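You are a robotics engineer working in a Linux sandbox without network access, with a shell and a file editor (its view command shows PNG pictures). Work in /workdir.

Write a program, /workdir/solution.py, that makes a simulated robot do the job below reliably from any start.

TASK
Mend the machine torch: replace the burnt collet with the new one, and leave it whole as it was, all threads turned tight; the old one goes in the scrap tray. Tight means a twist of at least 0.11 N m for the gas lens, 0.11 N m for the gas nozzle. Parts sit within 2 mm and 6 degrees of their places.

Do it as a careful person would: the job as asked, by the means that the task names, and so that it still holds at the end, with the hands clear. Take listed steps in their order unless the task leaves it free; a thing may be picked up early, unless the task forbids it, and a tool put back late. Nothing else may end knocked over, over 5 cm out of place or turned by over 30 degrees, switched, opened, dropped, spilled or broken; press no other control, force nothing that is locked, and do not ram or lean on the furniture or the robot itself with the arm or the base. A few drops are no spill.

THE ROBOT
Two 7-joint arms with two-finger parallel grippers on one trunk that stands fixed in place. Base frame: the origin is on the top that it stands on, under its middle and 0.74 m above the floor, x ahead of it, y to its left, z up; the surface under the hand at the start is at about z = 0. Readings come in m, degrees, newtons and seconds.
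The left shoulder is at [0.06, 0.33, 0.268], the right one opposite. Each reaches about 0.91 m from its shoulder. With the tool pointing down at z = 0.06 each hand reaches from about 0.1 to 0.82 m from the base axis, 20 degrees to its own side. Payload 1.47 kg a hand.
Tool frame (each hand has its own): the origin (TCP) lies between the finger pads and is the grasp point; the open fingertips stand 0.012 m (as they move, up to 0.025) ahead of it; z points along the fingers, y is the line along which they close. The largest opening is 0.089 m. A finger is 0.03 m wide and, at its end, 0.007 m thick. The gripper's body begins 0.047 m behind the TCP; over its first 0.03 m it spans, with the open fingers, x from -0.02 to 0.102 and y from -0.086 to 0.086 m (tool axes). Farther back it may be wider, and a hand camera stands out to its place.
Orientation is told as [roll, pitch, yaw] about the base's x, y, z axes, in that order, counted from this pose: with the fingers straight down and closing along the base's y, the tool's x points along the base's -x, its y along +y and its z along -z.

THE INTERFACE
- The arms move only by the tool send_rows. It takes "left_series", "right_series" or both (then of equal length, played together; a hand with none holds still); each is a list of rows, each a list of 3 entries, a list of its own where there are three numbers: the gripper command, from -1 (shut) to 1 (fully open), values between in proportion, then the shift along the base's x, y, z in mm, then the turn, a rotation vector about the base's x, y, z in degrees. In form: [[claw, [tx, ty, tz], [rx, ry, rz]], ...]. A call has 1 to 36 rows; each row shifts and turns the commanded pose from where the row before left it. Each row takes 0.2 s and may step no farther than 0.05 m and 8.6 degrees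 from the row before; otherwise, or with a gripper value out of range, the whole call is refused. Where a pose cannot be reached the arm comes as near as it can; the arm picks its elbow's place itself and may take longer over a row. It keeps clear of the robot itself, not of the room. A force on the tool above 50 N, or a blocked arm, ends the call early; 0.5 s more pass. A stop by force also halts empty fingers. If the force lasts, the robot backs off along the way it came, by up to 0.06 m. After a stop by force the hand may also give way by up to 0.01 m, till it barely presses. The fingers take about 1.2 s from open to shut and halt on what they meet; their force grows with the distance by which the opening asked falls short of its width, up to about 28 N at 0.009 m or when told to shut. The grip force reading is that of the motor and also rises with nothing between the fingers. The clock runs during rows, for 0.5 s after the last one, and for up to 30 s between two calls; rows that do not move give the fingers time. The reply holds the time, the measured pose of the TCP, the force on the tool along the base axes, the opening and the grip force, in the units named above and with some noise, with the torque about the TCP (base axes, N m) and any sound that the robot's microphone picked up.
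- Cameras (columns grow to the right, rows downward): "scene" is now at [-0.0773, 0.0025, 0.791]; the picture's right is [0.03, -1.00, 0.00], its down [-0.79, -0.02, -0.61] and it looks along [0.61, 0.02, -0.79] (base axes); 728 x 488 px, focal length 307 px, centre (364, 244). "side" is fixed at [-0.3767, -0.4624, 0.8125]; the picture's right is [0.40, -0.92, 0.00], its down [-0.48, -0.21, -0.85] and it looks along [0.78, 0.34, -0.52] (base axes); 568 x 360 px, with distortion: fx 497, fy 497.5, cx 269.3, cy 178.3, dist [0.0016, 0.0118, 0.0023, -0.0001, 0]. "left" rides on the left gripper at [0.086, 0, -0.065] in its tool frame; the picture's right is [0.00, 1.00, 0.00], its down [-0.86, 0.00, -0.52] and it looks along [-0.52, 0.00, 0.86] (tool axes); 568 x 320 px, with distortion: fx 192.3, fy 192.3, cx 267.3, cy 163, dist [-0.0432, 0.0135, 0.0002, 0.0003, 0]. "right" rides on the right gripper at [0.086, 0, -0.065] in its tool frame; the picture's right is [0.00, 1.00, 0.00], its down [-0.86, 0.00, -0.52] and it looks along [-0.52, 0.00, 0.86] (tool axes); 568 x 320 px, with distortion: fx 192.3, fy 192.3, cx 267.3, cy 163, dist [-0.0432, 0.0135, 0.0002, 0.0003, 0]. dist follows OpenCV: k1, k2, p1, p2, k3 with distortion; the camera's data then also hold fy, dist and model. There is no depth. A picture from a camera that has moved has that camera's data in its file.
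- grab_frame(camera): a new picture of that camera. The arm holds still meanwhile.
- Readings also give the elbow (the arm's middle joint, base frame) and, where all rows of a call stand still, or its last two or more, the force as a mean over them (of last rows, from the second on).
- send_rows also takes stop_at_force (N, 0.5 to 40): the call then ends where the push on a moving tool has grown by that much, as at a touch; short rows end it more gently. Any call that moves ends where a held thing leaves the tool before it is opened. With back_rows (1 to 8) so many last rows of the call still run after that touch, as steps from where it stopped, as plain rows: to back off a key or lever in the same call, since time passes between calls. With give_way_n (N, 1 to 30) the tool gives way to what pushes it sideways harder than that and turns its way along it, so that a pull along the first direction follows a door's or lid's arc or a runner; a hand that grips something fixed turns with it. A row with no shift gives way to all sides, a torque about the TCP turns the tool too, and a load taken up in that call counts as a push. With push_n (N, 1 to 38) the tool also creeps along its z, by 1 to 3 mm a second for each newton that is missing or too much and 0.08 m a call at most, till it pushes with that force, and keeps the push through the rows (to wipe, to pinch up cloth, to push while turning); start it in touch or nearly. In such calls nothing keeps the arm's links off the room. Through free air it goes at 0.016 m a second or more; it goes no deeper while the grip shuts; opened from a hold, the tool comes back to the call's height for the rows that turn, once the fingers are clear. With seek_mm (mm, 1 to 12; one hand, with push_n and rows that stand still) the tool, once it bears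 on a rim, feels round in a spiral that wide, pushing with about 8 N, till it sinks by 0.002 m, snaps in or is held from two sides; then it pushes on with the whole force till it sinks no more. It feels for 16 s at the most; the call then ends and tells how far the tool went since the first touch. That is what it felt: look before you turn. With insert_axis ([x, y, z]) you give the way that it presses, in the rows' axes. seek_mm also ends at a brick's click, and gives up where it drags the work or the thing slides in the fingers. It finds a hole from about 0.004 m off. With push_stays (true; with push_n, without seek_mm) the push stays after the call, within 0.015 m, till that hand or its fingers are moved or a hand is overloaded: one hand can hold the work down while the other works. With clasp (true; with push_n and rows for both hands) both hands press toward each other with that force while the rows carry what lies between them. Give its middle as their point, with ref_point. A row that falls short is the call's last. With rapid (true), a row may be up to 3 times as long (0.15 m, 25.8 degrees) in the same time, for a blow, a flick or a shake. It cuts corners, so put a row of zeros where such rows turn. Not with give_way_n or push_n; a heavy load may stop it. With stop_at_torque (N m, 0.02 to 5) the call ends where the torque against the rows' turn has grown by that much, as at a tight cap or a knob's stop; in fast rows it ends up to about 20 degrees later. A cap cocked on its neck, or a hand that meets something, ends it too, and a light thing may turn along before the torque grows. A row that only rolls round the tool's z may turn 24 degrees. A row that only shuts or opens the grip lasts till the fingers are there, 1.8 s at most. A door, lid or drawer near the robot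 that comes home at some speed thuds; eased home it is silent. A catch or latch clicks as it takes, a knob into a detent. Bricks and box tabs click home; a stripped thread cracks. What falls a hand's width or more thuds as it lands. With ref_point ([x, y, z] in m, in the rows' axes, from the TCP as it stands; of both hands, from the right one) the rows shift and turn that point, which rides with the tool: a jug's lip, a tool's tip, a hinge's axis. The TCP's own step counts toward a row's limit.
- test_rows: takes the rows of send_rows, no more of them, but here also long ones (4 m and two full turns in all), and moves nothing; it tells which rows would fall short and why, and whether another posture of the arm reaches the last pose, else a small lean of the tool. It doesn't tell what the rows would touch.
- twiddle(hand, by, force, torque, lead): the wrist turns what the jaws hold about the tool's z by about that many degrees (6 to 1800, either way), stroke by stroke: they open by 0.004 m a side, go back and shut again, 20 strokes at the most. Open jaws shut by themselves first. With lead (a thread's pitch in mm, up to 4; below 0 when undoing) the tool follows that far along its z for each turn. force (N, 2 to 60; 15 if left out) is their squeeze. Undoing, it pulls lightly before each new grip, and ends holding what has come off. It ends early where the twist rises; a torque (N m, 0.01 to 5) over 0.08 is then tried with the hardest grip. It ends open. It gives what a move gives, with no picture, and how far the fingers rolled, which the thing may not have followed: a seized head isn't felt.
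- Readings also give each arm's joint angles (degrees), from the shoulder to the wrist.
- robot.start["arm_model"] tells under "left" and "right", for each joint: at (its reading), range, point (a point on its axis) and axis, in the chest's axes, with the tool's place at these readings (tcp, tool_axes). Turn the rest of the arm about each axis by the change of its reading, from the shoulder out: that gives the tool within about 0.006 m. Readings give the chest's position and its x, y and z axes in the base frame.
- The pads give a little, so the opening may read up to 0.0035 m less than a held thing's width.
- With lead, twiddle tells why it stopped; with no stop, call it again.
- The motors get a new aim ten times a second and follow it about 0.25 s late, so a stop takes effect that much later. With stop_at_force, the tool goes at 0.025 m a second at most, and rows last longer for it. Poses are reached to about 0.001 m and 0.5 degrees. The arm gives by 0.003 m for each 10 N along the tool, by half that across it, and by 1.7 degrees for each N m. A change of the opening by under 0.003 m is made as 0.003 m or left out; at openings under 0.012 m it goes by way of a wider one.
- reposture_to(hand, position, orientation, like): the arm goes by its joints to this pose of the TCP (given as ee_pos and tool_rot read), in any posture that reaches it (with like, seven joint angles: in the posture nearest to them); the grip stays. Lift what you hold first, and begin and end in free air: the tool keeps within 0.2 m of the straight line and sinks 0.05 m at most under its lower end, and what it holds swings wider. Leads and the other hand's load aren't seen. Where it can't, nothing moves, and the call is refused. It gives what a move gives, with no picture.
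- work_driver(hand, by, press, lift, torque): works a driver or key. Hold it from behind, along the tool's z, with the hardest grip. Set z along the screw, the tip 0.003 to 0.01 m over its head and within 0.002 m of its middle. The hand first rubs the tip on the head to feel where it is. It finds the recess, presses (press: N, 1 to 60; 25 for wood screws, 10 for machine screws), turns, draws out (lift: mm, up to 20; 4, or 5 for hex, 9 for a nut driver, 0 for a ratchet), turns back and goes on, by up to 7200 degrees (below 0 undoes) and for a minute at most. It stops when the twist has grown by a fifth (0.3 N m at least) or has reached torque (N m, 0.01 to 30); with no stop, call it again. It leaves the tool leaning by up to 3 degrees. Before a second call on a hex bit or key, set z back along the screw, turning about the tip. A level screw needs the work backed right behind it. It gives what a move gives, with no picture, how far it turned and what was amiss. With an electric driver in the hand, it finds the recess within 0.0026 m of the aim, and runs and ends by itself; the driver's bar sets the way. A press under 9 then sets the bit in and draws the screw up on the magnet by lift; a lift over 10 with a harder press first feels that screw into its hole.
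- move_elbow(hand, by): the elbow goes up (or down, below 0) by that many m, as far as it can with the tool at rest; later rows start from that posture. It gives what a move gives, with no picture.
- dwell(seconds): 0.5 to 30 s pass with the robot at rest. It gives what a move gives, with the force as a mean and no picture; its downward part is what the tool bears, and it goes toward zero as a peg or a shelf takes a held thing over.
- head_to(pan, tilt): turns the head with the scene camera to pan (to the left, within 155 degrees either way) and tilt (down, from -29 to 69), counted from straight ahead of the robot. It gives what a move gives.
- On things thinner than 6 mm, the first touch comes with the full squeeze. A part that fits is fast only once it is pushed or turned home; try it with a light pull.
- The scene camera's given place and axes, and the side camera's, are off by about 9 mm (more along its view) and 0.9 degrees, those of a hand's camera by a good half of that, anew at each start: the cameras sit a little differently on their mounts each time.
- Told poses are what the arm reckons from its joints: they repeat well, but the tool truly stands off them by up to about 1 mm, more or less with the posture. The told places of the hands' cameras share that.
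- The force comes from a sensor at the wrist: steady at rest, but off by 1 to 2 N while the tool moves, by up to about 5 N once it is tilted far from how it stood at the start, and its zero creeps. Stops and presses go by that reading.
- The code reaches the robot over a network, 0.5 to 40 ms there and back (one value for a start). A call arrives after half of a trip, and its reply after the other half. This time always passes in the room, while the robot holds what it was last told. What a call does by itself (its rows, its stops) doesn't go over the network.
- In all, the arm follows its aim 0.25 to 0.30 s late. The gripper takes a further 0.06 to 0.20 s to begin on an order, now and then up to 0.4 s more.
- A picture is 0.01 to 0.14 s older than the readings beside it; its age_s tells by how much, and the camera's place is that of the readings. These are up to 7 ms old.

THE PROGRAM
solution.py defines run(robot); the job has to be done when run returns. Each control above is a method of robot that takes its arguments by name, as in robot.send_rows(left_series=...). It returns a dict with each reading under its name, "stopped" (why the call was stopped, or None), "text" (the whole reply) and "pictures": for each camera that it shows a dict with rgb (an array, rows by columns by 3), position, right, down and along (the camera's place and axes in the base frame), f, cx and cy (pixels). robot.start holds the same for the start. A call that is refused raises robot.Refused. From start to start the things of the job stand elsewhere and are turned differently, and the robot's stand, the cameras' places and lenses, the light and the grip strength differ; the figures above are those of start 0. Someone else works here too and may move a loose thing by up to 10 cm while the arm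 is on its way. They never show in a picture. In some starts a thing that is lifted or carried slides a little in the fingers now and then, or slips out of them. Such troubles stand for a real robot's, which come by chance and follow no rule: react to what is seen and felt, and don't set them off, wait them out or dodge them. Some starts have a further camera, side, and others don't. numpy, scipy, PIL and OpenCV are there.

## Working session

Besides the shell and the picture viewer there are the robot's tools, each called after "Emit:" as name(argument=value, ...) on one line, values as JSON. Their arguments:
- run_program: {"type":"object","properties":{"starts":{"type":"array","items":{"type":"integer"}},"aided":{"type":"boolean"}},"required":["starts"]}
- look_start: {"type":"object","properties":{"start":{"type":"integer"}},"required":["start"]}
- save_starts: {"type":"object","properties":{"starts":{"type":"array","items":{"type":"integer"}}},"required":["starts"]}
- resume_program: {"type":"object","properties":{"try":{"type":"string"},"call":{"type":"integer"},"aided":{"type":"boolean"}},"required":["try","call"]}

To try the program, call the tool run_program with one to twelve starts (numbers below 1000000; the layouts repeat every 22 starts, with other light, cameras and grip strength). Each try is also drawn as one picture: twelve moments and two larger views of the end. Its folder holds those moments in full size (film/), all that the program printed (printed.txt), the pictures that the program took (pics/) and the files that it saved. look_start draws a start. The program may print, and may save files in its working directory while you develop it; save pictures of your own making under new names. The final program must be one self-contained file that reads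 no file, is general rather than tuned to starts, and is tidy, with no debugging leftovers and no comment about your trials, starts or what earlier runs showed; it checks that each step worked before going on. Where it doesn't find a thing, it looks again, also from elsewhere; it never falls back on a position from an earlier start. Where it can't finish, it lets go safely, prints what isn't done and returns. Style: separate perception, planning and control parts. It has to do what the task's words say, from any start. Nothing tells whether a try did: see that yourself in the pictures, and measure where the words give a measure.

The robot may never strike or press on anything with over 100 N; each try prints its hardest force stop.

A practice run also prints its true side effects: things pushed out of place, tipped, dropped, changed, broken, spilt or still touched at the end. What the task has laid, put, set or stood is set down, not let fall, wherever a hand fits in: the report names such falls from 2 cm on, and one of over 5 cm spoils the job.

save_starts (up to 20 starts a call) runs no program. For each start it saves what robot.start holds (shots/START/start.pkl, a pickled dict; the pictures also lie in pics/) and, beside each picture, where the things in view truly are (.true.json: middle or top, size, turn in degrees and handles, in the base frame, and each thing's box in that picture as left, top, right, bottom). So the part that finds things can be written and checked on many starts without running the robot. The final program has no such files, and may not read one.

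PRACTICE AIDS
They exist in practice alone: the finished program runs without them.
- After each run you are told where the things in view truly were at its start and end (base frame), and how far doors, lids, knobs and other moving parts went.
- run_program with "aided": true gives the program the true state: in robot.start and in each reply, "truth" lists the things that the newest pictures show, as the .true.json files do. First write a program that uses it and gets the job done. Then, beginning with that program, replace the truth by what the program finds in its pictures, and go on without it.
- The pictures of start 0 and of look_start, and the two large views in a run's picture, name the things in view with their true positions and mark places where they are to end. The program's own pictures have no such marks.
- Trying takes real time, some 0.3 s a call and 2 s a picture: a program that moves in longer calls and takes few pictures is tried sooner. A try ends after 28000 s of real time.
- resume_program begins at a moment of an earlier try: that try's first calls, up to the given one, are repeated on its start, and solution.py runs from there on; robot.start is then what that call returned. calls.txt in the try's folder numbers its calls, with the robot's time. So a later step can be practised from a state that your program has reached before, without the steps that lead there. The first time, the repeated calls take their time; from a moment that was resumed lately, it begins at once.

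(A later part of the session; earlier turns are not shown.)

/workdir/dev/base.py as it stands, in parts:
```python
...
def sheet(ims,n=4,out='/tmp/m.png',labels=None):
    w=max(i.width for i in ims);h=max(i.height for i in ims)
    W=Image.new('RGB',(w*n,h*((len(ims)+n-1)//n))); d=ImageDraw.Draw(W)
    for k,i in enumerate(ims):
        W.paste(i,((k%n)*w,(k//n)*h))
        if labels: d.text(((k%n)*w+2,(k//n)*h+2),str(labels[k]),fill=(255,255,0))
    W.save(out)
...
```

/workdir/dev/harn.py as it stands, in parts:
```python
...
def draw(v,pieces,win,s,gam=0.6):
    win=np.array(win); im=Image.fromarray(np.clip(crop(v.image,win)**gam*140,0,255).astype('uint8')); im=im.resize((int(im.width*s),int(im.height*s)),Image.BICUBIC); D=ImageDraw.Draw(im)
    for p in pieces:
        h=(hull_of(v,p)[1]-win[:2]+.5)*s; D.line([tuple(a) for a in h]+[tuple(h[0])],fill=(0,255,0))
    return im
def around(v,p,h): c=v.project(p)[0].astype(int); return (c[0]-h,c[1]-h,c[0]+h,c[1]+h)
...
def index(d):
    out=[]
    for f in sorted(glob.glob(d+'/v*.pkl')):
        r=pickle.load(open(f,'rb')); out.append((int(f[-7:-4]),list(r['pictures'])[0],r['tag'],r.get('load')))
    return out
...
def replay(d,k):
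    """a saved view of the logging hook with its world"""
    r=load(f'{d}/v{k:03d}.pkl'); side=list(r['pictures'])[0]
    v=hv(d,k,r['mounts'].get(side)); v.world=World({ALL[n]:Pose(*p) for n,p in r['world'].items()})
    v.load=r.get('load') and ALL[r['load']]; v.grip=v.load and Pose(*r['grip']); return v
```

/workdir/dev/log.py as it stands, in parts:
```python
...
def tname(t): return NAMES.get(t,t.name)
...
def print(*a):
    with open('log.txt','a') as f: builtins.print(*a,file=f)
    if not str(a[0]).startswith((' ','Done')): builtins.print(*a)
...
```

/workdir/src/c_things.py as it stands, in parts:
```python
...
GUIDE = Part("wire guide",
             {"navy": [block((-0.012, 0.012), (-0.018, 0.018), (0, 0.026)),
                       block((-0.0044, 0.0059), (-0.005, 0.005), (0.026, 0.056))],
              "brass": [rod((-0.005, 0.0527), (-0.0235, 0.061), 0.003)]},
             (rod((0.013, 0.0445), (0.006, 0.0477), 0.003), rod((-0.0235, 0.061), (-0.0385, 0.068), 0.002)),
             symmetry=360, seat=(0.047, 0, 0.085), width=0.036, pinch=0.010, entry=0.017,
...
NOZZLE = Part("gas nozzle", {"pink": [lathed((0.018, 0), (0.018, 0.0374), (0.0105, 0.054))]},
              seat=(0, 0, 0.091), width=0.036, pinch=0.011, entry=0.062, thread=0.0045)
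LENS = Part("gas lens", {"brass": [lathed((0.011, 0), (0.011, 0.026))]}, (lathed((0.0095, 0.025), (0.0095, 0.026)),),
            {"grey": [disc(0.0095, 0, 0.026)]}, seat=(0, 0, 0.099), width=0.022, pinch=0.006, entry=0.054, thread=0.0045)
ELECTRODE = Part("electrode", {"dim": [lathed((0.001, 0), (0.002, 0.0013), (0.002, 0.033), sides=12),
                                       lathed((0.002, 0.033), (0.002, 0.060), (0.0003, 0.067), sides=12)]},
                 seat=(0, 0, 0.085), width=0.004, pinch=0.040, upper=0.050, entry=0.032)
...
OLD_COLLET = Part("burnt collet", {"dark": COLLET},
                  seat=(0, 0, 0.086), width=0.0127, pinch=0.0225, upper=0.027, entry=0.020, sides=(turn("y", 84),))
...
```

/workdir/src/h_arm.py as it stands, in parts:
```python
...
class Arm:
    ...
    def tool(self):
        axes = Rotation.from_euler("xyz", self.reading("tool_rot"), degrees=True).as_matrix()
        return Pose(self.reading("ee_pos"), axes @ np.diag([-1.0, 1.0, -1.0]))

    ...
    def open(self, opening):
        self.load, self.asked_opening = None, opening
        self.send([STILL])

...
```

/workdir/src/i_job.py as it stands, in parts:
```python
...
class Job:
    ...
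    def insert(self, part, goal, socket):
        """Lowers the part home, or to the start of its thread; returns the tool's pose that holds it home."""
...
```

Emit:
run_program(starts=[500,501,502,503,504,505,506,507,508,509], aided=true)

```text
start 500: the program ran to its end; ended at 309 s after 155 calls; force stops 0; side effects: wj collet old was dropped, not set down; picture: runs/024_start500/film.png
truly, at the start (base frame, m): insulator ring middle [0.65, -0.025, 0.088], turned 0.0 degrees; new collet middle [0.78, 0.123, 0.016], turned 26.0 degrees; wire guide middle [0.684, -0.025, 0.12], turned 0.0 degrees; gas nozzle middle [0.65, -0.025, 0.118], turned 0.0 degrees; scrap top [0.459, 0.073, 0.004], turned 171.0 degrees; slotted block middle [0.45, -0.175, 0.014], turned 9.0 degrees; scrap tray middle [0.459, 0.073, 0.013], turned 171.0 degrees; spares holder middle [0.46, -0.02, 0.015], turned 0.0 degrees
truly, at the end (base frame, m): new collet middle [0.78, 0.123, 0.016], turned 26.0 degrees; wire guide middle [0.638, -0.148, 0.035], turned 15.0 degrees; gas lens middle [0.572, 0.075, 0.013], turned -27.0 degrees; gas nozzle middle [0.549, -0.145, 0.027], turned 22.0 degrees; scrap top [0.459, 0.073, 0.004], turned 171.0 degrees
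plan [4, 5, 8]
DROP burnt collet [ 0.6504 -0.0251  0.131 ]
Trying again, since the burnt collet has left the fingers.
Stopped, since no hand can take the burnt collet where it has to go. Not done: put the burnt collet in the scrap tray; fit the new collet; fit the electrode; screw the gas lens on; screw the gas nozzle on; fit the wire guide.

start 501: the program ran to its end; ended at 291 s after 136 calls; force stops 0; side effects: none; picture: runs/024_start501/film.png
truly, at the start (base frame, m): insulator ring middle [0.513, 0.265, 0.088], turned 45.0 degrees; new collet middle [0.441, 0.057, 0.016], turned 124.0 degrees; wire guide middle [0.537, 0.289, 0.12], turned 45.0 degrees; gas nozzle middle [0.513, 0.265, 0.118], turned 45.0 degrees; scrap top [0.298, 0.193, 0.004], turned 33.0 degrees; leaflet middle [0.463, 0.548, 0.133], turned 35.0 degrees; spares holder middle [0.375, 0.134, 0.015], turned 45.0 degrees; slotted block middle [0.477, 0.017, 0.014], turned 54.0 degrees; scrap tray middle [0.298, 0.193, 0.013], turned 33.0 degrees
truly, at the end (base frame, m): insulator ring middle [0.513, 0.265, 0.088], turned 45.0 degrees; new collet middle [0.441, 0.057, 0.016], turned 124.0 degrees; pointed tungsten electrode middle [0.512, 0.264, 0.118], turned 44.0 degrees; wire guide middle [0.575, 0.2, 0.035], turned 4.0 degrees; gas lens middle [0.54, 0.089, 0.013], turned 92.0 degrees; gas nozzle middle [0.681, 0.268, 0.027], turned 74.0 degrees; burnt collet middle [0.512, 0.265, 0.102], turned 45.0 degrees; scrap top [0.298, 0.193, 0.004], turned 33.0 degrees; leaflet middle [0.463, 0.548, 0.133], turned 35.0 degrees
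plan [0, 1, 2]
DROP wire guide [0.5699 0.237  0.1712]
Trying again, since the wire guide has left the fingers.
DROP gas nozzle [0.681  0.2647 0.1116]
Trying again, since the gas nozzle has left the fingers.
DROP gas lens [0.5407 0.094  0.1719]
Trying again, since the gas lens has left the fingers.
Stopped, since the gas lens is nowhere to be seen. Not done: unscrew the gas lens; pull the electrode out; put the burnt collet in the scrap tray; fit the new collet; fit the electrode; screw the gas lens on; screw the gas nozzle on; fit the wire guide.

start 502: the program ran to its end; ended at 509 s after 277 calls; force stops 0; side effects: none; picture: runs/024_start502/film.png
truly, at the start (base frame, m): insulator ring middle [0.6, -0.025, 0.088], turned 0.0 degrees; new collet middle [0.542, -0.162, 0.016], turned 90.0 degrees; wire guide middle [0.634, -0.025, 0.12], turned 0.0 degrees; gas nozzle middle [0.6, -0.025, 0.118], turned 0.0 degrees; scrap top [0.39, 0.1, 0.004], turned 0.0 degrees; slotted block middle [0.4, -0.175, 0.014], turned 9.0 degrees; spares holder middle [0.41, -0.02, 0.015], turned 0.0 degrees; scrap tray middle [0.39, 0.1, 0.013], turned 0.0 degrees
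truly, at the end (base frame, m): new collet middle [0.6, -0.025, 0.102], turned 100.0 degrees; wire guide middle [0.627, -0.15, 0.035], turned 14.0 degrees; gas lens middle [0.6, -0.025, 0.112], turned -9.0 degrees; gas nozzle middle [0.393, -0.077, 0.017], turned -41.0 degrees; scrap top [0.39, 0.1, 0.004], turned 0.0 degrees
plan [0, 5, 8]
DROP wire guide [ 0.6386 -0.1442  0.1725]
Trying again, since the wire guide has left the fingers.
DROP new collet [ 0.6013 -0.0243  0.1308]
Trying again, since the new collet has left the fingers.
DROP gas nozzle [ 0.478  -0.1045  0.0926]
Trying again, since the gas nozzle has left the fingers.
Stopped, since no hand can take the gas nozzle where it has to go. Not done: screw the gas nozzle on; fit the wire guide.

start 503: the program ran to its end; ended at 370 s after 147 calls; force stops 0; side effects: none; picture: runs/024_start503/film.png
truly, at the start (base frame, m): insulator ring middle [0.225, -0.1, 0.088], turned -90.0 degrees; new collet middle [0.351, 0.199, 0.016], turned -153.0 degrees; pointed tungsten electrode middle [0.225, -0.1, 0.118], turned -90.0 degrees; wire guide middle [0.225, -0.134, 0.12], turned -90.0 degrees; gas nozzle middle [0.225, -0.1, 0.118], turned -90.0 degrees; scrap top [0.35, 0.11, 0.004], turned -90.0 degrees; leaflet middle [0.538, -0.045, 0.133], turned -96.0 degrees; scrap tray middle [0.35, 0.11, 0.013], turned -90.0 degrees; spares holder middle [0.23, 0.09, 0.015], turned -90.0 degrees
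truly, at the end (base frame, m): insulator ring middle [0.225, -0.1, 0.088], turned -90.0 degrees; new collet middle [0.351, 0.199, 0.016], turned -153.0 degrees; wire guide middle [0.355, -0.09, 0.035], turned -135.0 degrees; gas lens middle [0.365, -0.019, 0.013], turned -56.0 degrees; gas nozzle middle [0.347, -0.219, 0.027], turned -97.0 degrees; scrap top [0.35, 0.11, 0.004], turned -90.0 degrees
plan [3, 8, 9]
DROP electrode [0.2296 0.0401 0.1424]
Trying again, since the electrode has left the fingers.
Stopped, since the electrode is nowhere to be seen. Not done: pull the electrode out; put the burnt collet in the scrap tray; fit the new collet; fit the electrode; screw the gas lens on; screw the gas nozzle on; fit the wire guide.

start 504: the program ran to its end; ended at 453 s after 215 calls; force stops 0; side effects: none; picture: runs/024_start504/film.png
truly, at the start (base frame, m): insulator ring middle [0.65, -0.025, 0.088], turned 0.0 degrees; new collet middle [0.564, 0.025, 0.016], turned -105.0 degrees; wire guide middle [0.684, -0.025, 0.12], turned 0.0 degrees; gas nozzle middle [0.65, -0.025, 0.118], turned 0.0 degrees; scrap top [0.44, 0.1, 0.004], turned 0.0 degrees; slotted block middle [0.45, -0.175, 0.014], turned 9.0 degrees; spares holder middle [0.46, -0.02, 0.015], turned 0.0 degrees; scrap tray middle [0.44, 0.1, 0.013], turned 0.0 degrees
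truly, at the end (base frame, m): insulator ring middle [0.65, -0.025, 0.088], turned 0.0 degrees; new collet middle [0.65, -0.025, 0.102], turned -107.0 degrees; wire guide middle [0.635, -0.146, 0.035], turned 14.0 degrees; gas lens middle [0.554, 0.097, 0.013], turned -24.0 degrees; gas nozzle middle [0.547, -0.142, 0.027], turned 21.0 degrees; burnt collet middle [0.44, 0.099, 0.02], turned 63.0 degrees; scrap top [0.44, 0.1, 0.004], turned 0.0 degrees
plan [5, 6, 7]
DROP new collet [0.5634 0.0251 0.1236]
Trying again, since the new collet has left the fingers.
DROP electrode [ 0.5087 -0.0196  0.1455]
Trying again, since the electrode has left the fingers.
Stopped, since the electrode is nowhere to be seen. Not done: fit the electrode; screw the gas lens on; screw the gas nozzle on; fit the wire guide.

start 505: the program ran to its end; ended at 487 s after 279 calls; force stops 0; side effects: none; picture: runs/024_start505/film.png
truly, at the start (base frame, m): insulator ring middle [0.6, -0.025, 0.088], turned 0.0 degrees; new collet middle [0.472, -0.122, 0.016], turned -47.0 degrees; wire guide middle [0.634, -0.025, 0.12], turned 0.0 degrees; gas nozzle middle [0.6, -0.025, 0.118], turned 0.0 degrees; scrap top [0.39, 0.1, 0.004], turned 0.0 degrees; slotted block middle [0.4, -0.175, 0.014], turned 9.0 degrees; spares holder middle [0.41, -0.02, 0.015], turned 0.0 degrees; scrap tray middle [0.39, 0.1, 0.013], turned 0.0 degrees; leaflet middle [0.625, 0.282, 0.133], turned -7.0 degrees
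truly, at the end (base frame, m): insulator ring middle [0.6, -0.025, 0.088], turned 0.0 degrees; new collet middle [0.6, -0.025, 0.102], turned -37.0 degrees; wire guide middle [0.586, -0.148, 0.035], turned 15.0 degrees; gas lens middle [0.501, -0.145, 0.013], turned -90.0 degrees; gas nozzle middle [0.541, 0.086, 0.027], turned 38.0 degrees; scrap top [0.39, 0.1, 0.004], turned 0.0 degrees
plan [1, 2, 9]
DROP gas nozzle [0.5458 0.0846 0.1731]
Trying again, since the gas nozzle has left the fingers.
DROP gas lens [ 0.6203 -0.055   0.1767]
Trying again, since the gas lens has left the fingers.
Trying again, since the gas lens is not where it was.
Trying again, since the arm has fallen short.
Trying again, since the arm has fallen short.
Trying again, since the arm has fallen short.
Trying again, since the arm has fallen short.
Trying again, since the arm has fallen short.
Trying again, since the arm has fallen short.
Stopped, since the gas lens could not be moved. Not done: screw the gas lens on; screw the gas nozzle on; fit the wire guide.
While withdrawing: the arm has fallen short.

start 506: the program ran to its end; ended at 399 s after 208 calls; force stops 0; side effects: none; picture: runs/024_start506/film.png
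truly, at the start (base frame, m): insulator ring middle [0.6, -0.075, 0.088], turned 0.0 degrees; new collet middle [0.429, -0.155, 0.016], turned -41.0 degrees; wire guide middle [0.634, -0.075, 0.12], turned 0.0 degrees; gas nozzle middle [0.6, -0.075, 0.118], turned 0.0 degrees; scrap top [0.39, 0.05, 0.004], turned 0.0 degrees; slotted block middle [0.4, -0.225, 0.014], turned 9.0 degrees; scrap tray middle [0.39, 0.05, 0.013], turned 0.0 degrees; leaflet middle [0.598, 0.224, 0.133], turned 1.0 degrees; spares holder middle [0.41, -0.07, 0.015], turned 0.0 degrees
truly, at the end (base frame, m): insulator ring middle [0.6, -0.075, 0.088], turned 0.0 degrees; new collet middle [0.429, -0.155, 0.016], turned -41.0 degrees; wire guide middle [0.594, -0.205, 0.035], turned 60.0 degrees; gas lens middle [0.6, -0.075, 0.112], turned 0.0 degrees; gas nozzle middle [0.58, 0.045, 0.017], turned 40.0 degrees; scrap top [0.39, 0.05, 0.004], turned 0.0 degrees
plan [0, 1, 8]
DROP wire guide [ 0.6001 -0.1964  0.1116]
Trying again, since the wire guide has left the fingers.
DROP gas nozzle [ 0.5964 -0.0594  0.1776]
Trying again, since the gas nozzle has left the fingers.
Trying again, since a finger has met something by the gas nozzle.
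Trying again, since a finger has met something by the gas nozzle.
Trying again, since a finger has met something by the gas nozzle.
Trying again, since the arm has fallen short.
Trying again, since the arm has fallen short.
Trying again, since the arm has fallen short.
Stopped, since the gas nozzle could not be moved. Not done: unscrew the gas nozzle; unscrew the gas lens; pull the electrode out; put the burnt collet in the scrap tray; fit the new collet; fit the electrode; screw the gas lens on; screw the gas nozzle on; fit the wire guide.

start 507: the program ran to its end; ended at 493 s after 204 calls; force stops 0; side effects: none; picture: runs/024_start507/film.png
truly, at the start (base frame, m): insulator ring middle [0.65, -0.075, 0.088], turned 0.0 degrees; new collet middle [0.554, 0.008, 0.016], turned -46.0 degrees; wire guide middle [0.684, -0.075, 0.12], turned 0.0 degrees; gas nozzle middle [0.65, -0.075, 0.118], turned 0.0 degrees; scrap top [0.44, 0.05, 0.004], turned 0.0 degrees; scrap tray middle [0.44, 0.05, 0.013], turned 0.0 degrees; slotted block middle [0.45, -0.225, 0.014], turned 9.0 degrees; spares holder middle [0.46, -0.07, 0.015], turned 0.0 degrees
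truly, at the end (base frame, m): insulator ring middle [0.65, -0.075, 0.088], turned 0.0 degrees; new collet middle [0.65, -0.075, 0.102], turned -46.0 degrees; wire guide middle [0.636, -0.196, 0.035], turned 12.0 degrees; gas lens middle [0.612, 0.026, 0.013], turned -8.0 degrees; gas nozzle middle [0.549, -0.193, 0.027], turned 19.0 degrees; scrap top [0.44, 0.05, 0.004], turned 0.0 degrees
plan [0, 3, 6]
DROP wire guide [ 0.6494 -0.1939  0.1124]
Trying again, since the wire guide has left the fingers.
DROP electrode [ 0.51   -0.0691  0.1422]
Trying again, since the electrode has left the fingers.
DROP electrode [ 0.5944 -0.0724  0.1461]
Trying again, since the electrode has left the fingers.
Stopped, since the electrode is nowhere to be seen. Not done: fit the electrode; screw the gas lens on; screw the gas nozzle on; fit the wire guide.

start 508: the program ran to its end; ended at 496 s after 258 calls; force stops 0; side effects: none; picture: runs/024_start508/film.png
truly, at the start (base frame, m): insulator ring middle [0.225, -0.1, 0.088], turned -90.0 degrees; new collet middle [0.165, 0.004, 0.016], turned -131.0 degrees; wire guide middle [0.225, -0.134, 0.12], turned -90.0 degrees; gas lens middle [0.225, -0.1, 0.112], turned -90.0 degrees; gas nozzle middle [0.225, -0.1, 0.118], turned -90.0 degrees; scrap top [0.35, 0.11, 0.004], turned -90.0 degrees; scrap tray middle [0.35, 0.11, 0.013], turned -90.0 degrees; leaflet middle [0.542, -0.099, 0.133], turned -84.0 degrees; spares holder middle [0.23, 0.09, 0.015], turned -90.0 degrees
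truly, at the end (base frame, m): insulator ring middle [0.225, -0.1, 0.088], turned -90.0 degrees; new collet middle [0.225, -0.1, 0.102], turned -157.0 degrees; wire guide middle [0.354, -0.089, 0.035], turned -134.0 degrees; gas lens middle [0.225, -0.1, 0.112], turned -95.0 degrees; gas nozzle middle [0.227, -0.299, 0.018], turned -31.0 degrees; burnt collet middle [0.35, 0.109, 0.02], turned -63.0 degrees; scrap top [0.35, 0.11, 0.004], turned -90.0 degrees
plan [1, 8, 9]
DROP gas nozzle [ 0.3472 -0.2028  0.1728]
Trying again, since the gas nozzle has left the fingers.
DROP gas nozzle [ 0.3314 -0.1879  0.1828]
Trying again, since the gas nozzle has left the fingers.
Stopped, since no hand can take the gas nozzle where it has to go. Not done: screw the gas nozzle on; fit the wire guide.

start 509: the program ran to its end; ended at 100 s after 35 calls; force stops 0; side effects: none; picture: runs/024_start509/film.png
truly, at the start (base frame, m): insulator ring middle [0.65, -0.025, 0.088], turned 0.0 degrees; new collet middle [0.608, 0.09, 0.016], turned -17.0 degrees; wire guide middle [0.684, -0.025, 0.12], turned 0.0 degrees; gas nozzle middle [0.65, -0.025, 0.118], turned 0.0 degrees; scrap top [0.44, 0.1, 0.004], turned 0.0 degrees; slotted block middle [0.45, -0.175, 0.014], turned 9.0 degrees; spares holder middle [0.46, -0.02, 0.015], turned 0.0 degrees; scrap tray middle [0.44, 0.1, 0.013], turned 0.0 degrees
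truly, at the end (base frame, m): insulator ring middle [0.65, -0.025, 0.088], turned 0.0 degrees; new collet middle [0.608, 0.09, 0.016], turned -17.0 degrees; pointed tungsten electrode middle [0.65, -0.025, 0.118], turned 0.0 degrees; wire guide middle [0.554, -0.031, 0.018], turned -38.0 degrees; gas lens middle [0.65, -0.025, 0.112], turned 0.0 degrees; gas nozzle middle [0.65, -0.025, 0.118], turned 0.0 degrees; scrap top [0.44, 0.1, 0.004], turned 0.0 degrees
plan [2, 7, 8]
Trying again, since the wire guide has left the fingers.
Stopped, since no hand can take the wire guide where it has to go. Not done: take the wire guide off; unscrew the gas nozzle; unscrew the gas lens; pull the electrode out; put the burnt collet in the scrap tray; fit the new collet; fit the electrode; screw the gas lens on; screw the gas nozzle on; fit the wire guide.
```

```bash
cd /workdir; for d in runs/024_*; do echo "=== $d"; awk '/^DROP|^Trying|^Stopped|^While/{p=1} /^Done/{if(p)print; p=0} p && !/^      [lr] / && !/^   v0/' $d/log.txt | cut -c1-190 | uniq; done
```

```text
=== runs/024_start500
DROP burnt collet [ 0.6504 -0.0251  0.131 ]
Trying again, since the burnt collet has left the fingers.
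   * find_anywhere True burnt collet at [ 0.5719 -0.0062  0.0042] yaw -125.6 lean 84.0 ERR [-0.1 -0.8  0.8] tyaw 147.0 ttilt 85 cpu 2.9
Stopped, since no hand can take the burnt collet where it has to go. Not done: put the burnt collet in the scrap tray; fit the new collet; fit the electrode; screw the gas lens on; screw the
=== runs/024_start501
DROP wire guide [0.5699 0.237  0.1712]
Trying again, since the wire guide has left the fingers.
   * find_anywhere True wire guide at [ 0.5871  0.198  -0.    ] yaw 4.3 lean 0.0 ERR [-0.5 -2.9 -0.1] tyaw 4.0 ttilt 0 cpu 5.2
Done: take the wire guide off.
DROP gas nozzle [0.681  0.2647 0.1116]
Trying again, since the gas nozzle has left the fingers.
   * find_anywhere True gas nozzle at [0.6807 0.2655 0.    ] yaw 0.0 lean 0.0 ERR [-0.3 -2.5  0. ] tyaw 74.0 ttilt 0 cpu 1.3
Done: unscrew the gas nozzle.
DROP gas lens [0.5407 0.094  0.1719]
Trying again, since the gas lens has left the fingers.
   * find_anywhere False gas lens cpu 0.5
   * find_anywhere False gas lens cpu 0.6
   * find_anywhere False gas lens cpu 1.0
   * find_anywhere False gas lens cpu 1.2
   * find_anywhere False gas lens cpu 1.6
Stopped, since the gas lens is nowhere to be seen. Not done: unscrew the gas lens; pull the electrode out; put the burnt collet in the scrap tray; fit the new collet; fit the electrode; scre
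=== runs/024_start502
DROP wire guide [ 0.6386 -0.1442  0.1725]
Trying again, since the wire guide has left the fingers.
   * find_anywhere True wire guide at [ 0.6404 -0.1467 -0.    ] yaw 13.7 lean 0.0 ERR [ 1.2  0.3 -0.1] tyaw 14.0 ttilt 0 cpu 5.4
Done: take the wire guide off.
DROP new collet [ 0.6013 -0.0243  0.1308]
Trying again, since the new collet has left the fingers.
   * find_anywhere True new collet at [ 0.6008 -0.0246  0.086 ] yaw -0.2 lean 0.0 ERR [ 0.8  0.4 -0.5] tyaw 105.0 ttilt 0 cpu 0.5
   * refine True torch at [ 0.6008 -0.0247  0.    ] yaw -0.1 lean 0.0 ERR [0.8 0.3] cpu 0.1
   * check_grip None new collet at [ 0.6005 -0.0253  0.1308] yaw -0.3 lean 0.1 ERR [ 0.5 -0.2  0.3] tyaw 103.0 ttilt 2 cpu 0.2
   * refine True torch at [ 0.6009 -0.0247  0.    ] yaw -0.1 lean 0.0 ERR [0.9 0.3] cpu 0.1
Done: fit the new collet.
DROP gas nozzle [ 0.478  -0.1045  0.0926]
Trying again, since the gas nozzle has left the fingers.
   MOVED slotted block [0.4, -0.175, 0.014] [0.398, -0.178, 0.014] 7.0 0
   * find_anywhere True gas nozzle at [ 0.4118 -0.0577  0.018 ] yaw -131.8 lean 90.0 ERR [ 0.8 -0.8  1. ] tyaw -41.0 ttilt 90 cpu 0.9
Stopped, since no hand can take the gas nozzle where it has to go. Not done: screw the gas nozzle on; fit the wire guide.
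=== runs/024_start503
DROP electrode [0.2296 0.0401 0.1424]
Trying again, since the electrode has left the fingers.
   MOVED pointed tungsten electrode [0.225, -0.1, 0.118] [0.231, 0.041, 0.04] -102.0 5
   * find_anywhere False electrode cpu 7.3
   * find_anywhere False electrode cpu 11.0
   * find_anywhere False electrode cpu 14.6
   * find_anywhere False electrode cpu 18.2
   * find_anywhere False electrode cpu 20.9
Stopped, since the electrode is nowhere to be seen. Not done: pull the electrode out; put the burnt collet in the scrap tray; fit the new collet; fit the electrode; screw the gas lens on; sc
=== runs/024_start504
DROP new collet [0.5634 0.0251 0.1236]
Trying again, since the new collet has left the fingers.
   * find_anywhere True new collet at [ 0.5648  0.0253 -0.    ] yaw 0.0 lean 0.0 ERR [ 0.8 -0.7 -0.5] tyaw -106.0 ttilt 0 cpu 1.6
   * refine True new collet at [ 0.5635  0.0256 -0.    ] yaw 0.0 lean 0.0 ERR [-0.5 -0.4 -0.5] tyaw -106.0 ttilt 0 cpu 0.2
   * check_grip None new collet at [ 0.6494 -0.0249  0.1307] yaw -1.0 lean 0.2 ERR [-0.6  0.1  0.2] tyaw -107.0 ttilt 0 cpu 0.1
   * refine True torch at [ 0.6497 -0.0248  0.    ] yaw -1.3 lean 0.0 ERR [-0.3  0.2] cpu 0.1
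Done: fit the new collet.
DROP electrode [ 0.5087 -0.0196  0.1455]
Trying again, since the electrode has left the fingers.
   * find_anywhere False electrode cpu 7.8
   * find_anywhere False electrode cpu 9.3
   * find_anywhere False electrode cpu 12.2
   * find_anywhere False electrode cpu 13.9
   * find_anywhere False electrode cpu 16.8
Stopped, since the electrode is nowhere to be seen. Not done: fit the electrode; screw the gas lens on; screw the gas nozzle on; fit the wire guide.
=== runs/024_start505
DROP gas nozzle [0.5458 0.0846 0.1731]
Trying again, since the gas nozzle has left the fingers.
   * find_anywhere True gas nozzle at [0.5416 0.0855 0.    ] yaw 0.0 lean 0.0 ERR [ 0.6 -0.5  0. ] tyaw 38.0 ttilt 0 cpu 1.0
Done: unscrew the gas nozzle.
DROP gas lens [ 0.6203 -0.055   0.1767]
Trying again, since the gas lens has left the fingers.
   * find_anywhere True gas lens at [ 0.7057 -0.263   0.011 ] yaw 122.9 lean 90.0 cpu 0.8
   * refine True gas lens at [ 0.7082 -0.2622  0.011 ] yaw 122.5 lean 90.0 ERR [ 0.2 -0.2 -2. ] tyaw -167.0 ttilt 180 cpu 0.3
   * check_grip None gas lens at [ 0.6802 -0.1326  0.0818] yaw 92.6 lean 90.1 ERR [-0.2 -0.6 -1.2] tyaw -16.0 ttilt 180 cpu 0.0
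   * refine True gas lens at [ 0.6791 -0.1329  0.011 ] yaw -131.4 lean 90.0 ERR [-1.6  0.1 -2. ] tyaw -16.0 ttilt 180 cpu 0.3
   * check_grip None gas lens at [ 0.6798 -0.1456  0.0832] yaw 119.7 lean 0.2 ERR [-1.2  0.5  2.2] tyaw -150.0 ttilt 90 cpu 0.2
Done: unscrew the gas lens.
Trying again, since the gas lens is not where it was.
   * find_anywhere True gas lens at [ 0.6749 -0.1358  0.011 ] yaw -59.7 lean 90.0 ERR [ 0.5 -1.1  0. ] tyaw -150.0 ttilt 90 cpu 1.2
   * refine True gas lens at [ 0.6747 -0.1356  0.011 ] yaw -59.7 lean 90.0 ERR [ 0.2 -0.8  0. ] tyaw -150.0 ttilt 90 cpu 0.2
   * check_grip None gas lens at [ 0.5003 -0.1447  0.0812] yaw 14.7 lean 0.4 ERR [-1.6 -0.8  1.2] tyaw -90.0 ttilt 180 cpu 0.0
   * refine True gas lens at [ 0.502  -0.1449  0.    ] yaw 14.9 lean 0.0 cpu 0.3
Trying again, since the arm has fallen short.
   * check_grip None gas lens at [ 0.5014 -0.145   0.0821] yaw 15.0 lean 0.1 ERR [ 0.4 -0.   0.1] tyaw -90.0 ttilt 180 cpu 0.2
Trying again, since the arm has fallen short.
Stopped, since the gas lens could not be moved. Not done: screw the gas lens on; screw the gas nozzle on; fit the wire guide.
While withdrawing: the arm has fallen short.
=== runs/024_start506
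DROP wire guide [ 0.6001 -0.1964  0.1116]
Trying again, since the wire guide has left the fingers.
   * find_anywhere True wire guide at [ 0.6555 -0.271   0.0142] yaw 42.4 lean 90.0 ERR [ 0.3 -1.4  0.8] tyaw 42.0 ttilt 89 cpu 2.5
   * refine True wire guide at [ 0.6557 -0.27    0.0142] yaw 42.1 lean 90.0 ERR [ 0.6 -0.6  0.8] tyaw 42.0 ttilt 89 cpu 0.3
   * check_grip None wire guide at [ 0.587  -0.1836  0.0818] yaw -47.3 lean 90.0 ERR [ 1.7 -3.2  0.4] tyaw -34.0 ttilt 89 cpu 0.2
   * refine True wire guide at [ 0.5878 -0.1827  0.0142] yaw -47.0 lean 90.0 ERR [ 2.6 -3.3  0.8] tyaw -47.0 ttilt 89 cpu 0.2
   * check_grip None wire guide at [ 0.6    -0.196   0.0817] yaw 59.9 lean 0.2 ERR [-0.3 -1.9  2.6] tyaw 60.0 ttilt 2 cpu 0.1
Done: take the wire guide off.
DROP gas nozzle [ 0.5964 -0.0594  0.1776]
Trying again, since the gas nozzle has left the fingers.
   * find_anywhere True gas nozzle at [0.5641 0.1003 0.018 ] yaw -79.1 lean 90.0 ERR [ 0.2 -0.3  0. ] tyaw -169.0 ttilt 90 cpu 1.1
   * refine True gas nozzle at [0.565  0.0991 0.018 ] yaw -78.8 lean 90.0 ERR [ 1.3 -1.3  0. ] tyaw -169.0 ttilt 90 cpu 0.1
   * check_grip None gas nozzle at [0.5968 0.0233 0.0817] yaw 40.6 lean 90.0 ERR [ 0.2 -1.2  1.7] tyaw 38.0 ttilt 90 cpu 0.0
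   * refine True gas nozzle at [0.6015 0.0264 0.018 ] yaw -44.7 lean 90.0 ERR [-0.2 -1.2 -0. ] tyaw 41.0 ttilt 90 cpu 0.1
Trying again, since a finger has met something by the gas nozzle.
   MOVED leaflet [0.598, 0.224, 0.133] [0.599, 0.227, 0.133] 1.0 0
   * find_anywhere True gas nozzle at [0.6019 0.0271 0.018 ] yaw 130.8 lean 90.0 ERR [ 0.3 -0.5  0. ] tyaw 41.0 ttilt 90 cpu 0.9
   * refine True gas nozzle at [0.6017 0.0267 0.018 ] yaw 130.8 lean 90.0 ERR [ 0.  -0.9  0. ] tyaw 41.0 ttilt 90 cpu 0.1
   * check_grip None gas nozzle at [0.597  0.0229 0.0825] yaw 157.2 lean 89.8 ERR [ 0.4 -0.6  0.6] tyaw 41.0 ttilt 90 cpu 0.1
   * refine True gas nozzle at [0.6033 0.028  0.018 ] yaw 131.6 lean 90.0 ERR [-0.3 -1.5 -0. ] tyaw 41.0 ttilt 90 cpu 0.1
Trying again, since a finger has met something by the gas nozzle.
   * find_anywhere True gas nozzle at [0.6035 0.0283 0.018 ] yaw 130.4 lean 90.0 ERR [ 0.  -1.1  0. ] tyaw 41.0 ttilt 90 cpu 0.9
   * refine True gas nozzle at [0.6039 0.0282 0.018 ] yaw 130.9 lean 90.0 ERR [ 0.2 -1.4  0. ] tyaw 41.0 ttilt 90 cpu 0.1
   * check_grip None gas nozzle at [0.5974 0.0225 0.0818] yaw -76.2 lean 90.2 ERR [ 0.9 -0.9  0.7] tyaw 41.0 ttilt 90 cpu 0.1
   * refine True gas nozzle at [0.5975 0.0236 0.018 ] yaw 130.2 lean 90.0 ERR [ 0.1 -0.7  1. ] tyaw 40.0 ttilt 90 cpu 0.1
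Trying again, since a finger has met something by the gas nozzle.
   * find_anywhere True gas nozzle at [0.5984 0.0234 0.018 ] yaw 130.2 lean 90.0 ERR [ 1.  -0.9  1. ] tyaw 40.0 ttilt 90 cpu 1.0
Trying again, since the arm has fallen short.
   * find_anywhere True gas nozzle at [0.5983 0.0232 0.018 ] yaw 130.0 lean 90.0 ERR [ 1.  -1.1  1. ] tyaw 40.0 ttilt 90 cpu 1.0
Trying again, since the arm has fallen short.
   * find_anywhere True gas nozzle at [0.5984 0.0231 0.018 ] yaw 130.0 lean 90.0 ERR [ 1.1 -1.2  1. ] tyaw 40.0 ttilt 90 cpu 0.9
Trying again, since the arm has fallen short.
Stopped, since the gas nozzle could not be moved. Not done: unscrew the gas nozzle; unscrew the gas lens; pull the electrode out; put the burnt collet in the scrap tray; fit the new collet; 
=== runs/024_start507
DROP wire guide [ 0.6494 -0.1939  0.1124]
Trying again, since the wire guide has left the fingers.
   * find_anywhere True wire guide at [ 0.6492 -0.1941 -0.    ] yaw 11.2 lean 0.0 ERR [ 0.9 -0.6 -0.1] tyaw 12.0 ttilt 0 cpu 6.2
Done: take the wire guide off.
DROP electrode [ 0.51   -0.0691  0.1422]
Trying again, since the electrode has left the fingers.
   MOVED pointed tungsten electrode [0.65, -0.075, 0.118] [0.512, -0.07, 0.04] -15.0 5
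   * find_anywhere False electrode cpu 7.4
   * find_anywhere False electrode cpu 10.2
   * find_anywhere True electrode at [ 0.5099 -0.0688  0.006 ] yaw -0.4 lean 0.0 cpu 14.7
Done: pull the electrode out.
DROP electrode [ 0.5944 -0.0724  0.1461]
Trying again, since the electrode has left the fingers.
   * find_anywhere False electrode cpu 7.6
   * find_anywhere False electrode cpu 10.9
   * find_anywhere False electrode cpu 14.5
   * find_anywhere False electrode cpu 16.0
   * find_anywhere False electrode cpu 19.5
Stopped, since the electrode is nowhere to be seen. Not done: fit the electrode; screw the gas lens on; screw the gas nozzle on; fit the wire guide.
=== runs/024_start508
DROP gas nozzle [ 0.3472 -0.2028  0.1728]
Trying again, since the gas nozzle has left the fingers.
   * find_anywhere True gas nozzle at [ 0.3545 -0.2043  0.    ] yaw 0.0 lean 0.0 ERR [0.5 0.7 0. ] tyaw -80.0 ttilt 0 cpu 1.2
Done: unscrew the gas nozzle.
DROP gas nozzle [ 0.3314 -0.1879  0.1828]
Trying again, since the gas nozzle has left the fingers.
   * find_anywhere True gas nozzle at [ 0.2134 -0.3226  0.018 ] yaw 58.1 lean 90.0 ERR [ 0.7 -0.7  0. ] tyaw -31.0 ttilt 90 cpu 0.7
Stopped, since no hand can take the gas nozzle where it has to go. Not done: screw the gas nozzle on; fit the wire guide.
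=== runs/024_start509
Trying again, since the wire guide has left the fingers.
   * find_anywhere True wire guide at [ 0.5428 -0.0665  0.018 ] yaw -36.2 lean 90.0 ERR [-0.8  0.1  0. ] tyaw -38.0 ttilt 90 cpu 5.7
Stopped, since no hand can take the wire guide where it has to go. Not done: take the wire guide off; unscrew the gas nozzle; unscrew the gas lens; pull the electrode out; put the burnt coll
```

```bash
cd /workdir; cat > /tmp/b.py <<'E'
exec(open('/workdir/dev/harn.py').read())
ims=[];labels=[]
for st,th in ((500,OLD_COLLET),(501,LENS),(502,NOZZLE),(503,ELECTRODE),(504,ELECTRODE),(507,ELECTRODE),(508,NOZZLE),(509,GUIDE)):
    d=f'/workdir/runs/024_start{st}'; idx=index(d)
    ks=[]
    for k,side,tag,ld in idx[::-1]:
        if tag!='search': break
        ks.insert(0,k)
    T=None
    for k in ks:
        T=replay(d,k).r['T'].get(tname(th)) or T
    print(st,ks,T)
    for k in ks[:2]:
        v=replay(d,k)
        c=np.array(T['centre']) if T else v.tool.place*(1,1,0) if k==ks[0] else c
        ims.append(draw(v,[],around(v,c,60),3.3)); labels.append(f'{st} {k}')
sheet(ims,4,labels=labels)
E
python3 /tmp/b.py
```

```text
500 [22, 23] {'name': 'burnt collet', 'centre': [0.563, -0.018, 0.005], 'size': [0.013, 0.013, 0.031], 'yaw': 147.0, 'tilt': 85, 'foot_top_z': [-0.004, 0.015]}
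501 [15, 16, 17, 18, 19, 20] {'name': 'gas lens', 'centre': [0.54, 0.089, 0.013], 'size': [0.022, 0.022, 0.026], 'yaw': 92.0, 'tilt': 0, 'foot_top_z': [0.0, 0.026]}
502 [39, 40] {'name': 'gas nozzle', 'centre': [0.393, -0.077, 0.017], 'size': [0.036, 0.036, 0.054], 'yaw': -41.0, 'tilt': 90, 'foot_top_z': [-0.008, 0.043]}
503 [18, 19, 20, 21, 22, 23] {'name': 'pointed tungsten electrode', 'centre': [0.231, 0.041, 0.04], 'size': [0.004, 0.004, 0.067], 'yaw': -102.0, 'tilt': 5, 'foot_top_z': [0.006, 0.073]}
504 [33, 34, 35, 36, 37, 38] {'name': 'pointed tungsten electrode', 'centre': [0.567, -0.018, 0.009], 'size': [0.004, 0.004, 0.067], 'yaw': -93.0, 'tilt': 78, 'foot_top_z': [-0.001, 0.019]}
507 [31, 32, 33, 34, 35, 36] {'name': 'pointed tungsten electrode', 'centre': [0.559, -0.09, 0.002], 'size': [0.004, 0.004, 0.067], 'yaw': 29.0, 'tilt': 90, 'foot_top_z': [0.0, 0.004]}
508 [36, 37] {'name': 'gas nozzle', 'centre': [0.227, -0.299, 0.018], 'size': [0.036, 0.036, 0.054], 'yaw': -31.0, 'tilt': 90, 'foot_top_z': [-0.007, 0.044]}
509 [9, 10] {'name': 'wire guide', 'centre': [0.554, -0.031, 0.018], 'size': [0.053, 0.036, 0.07], 'yaw': -38.0, 'tilt': 90, 'foot_top_z': [0.0, 0.036]}
```

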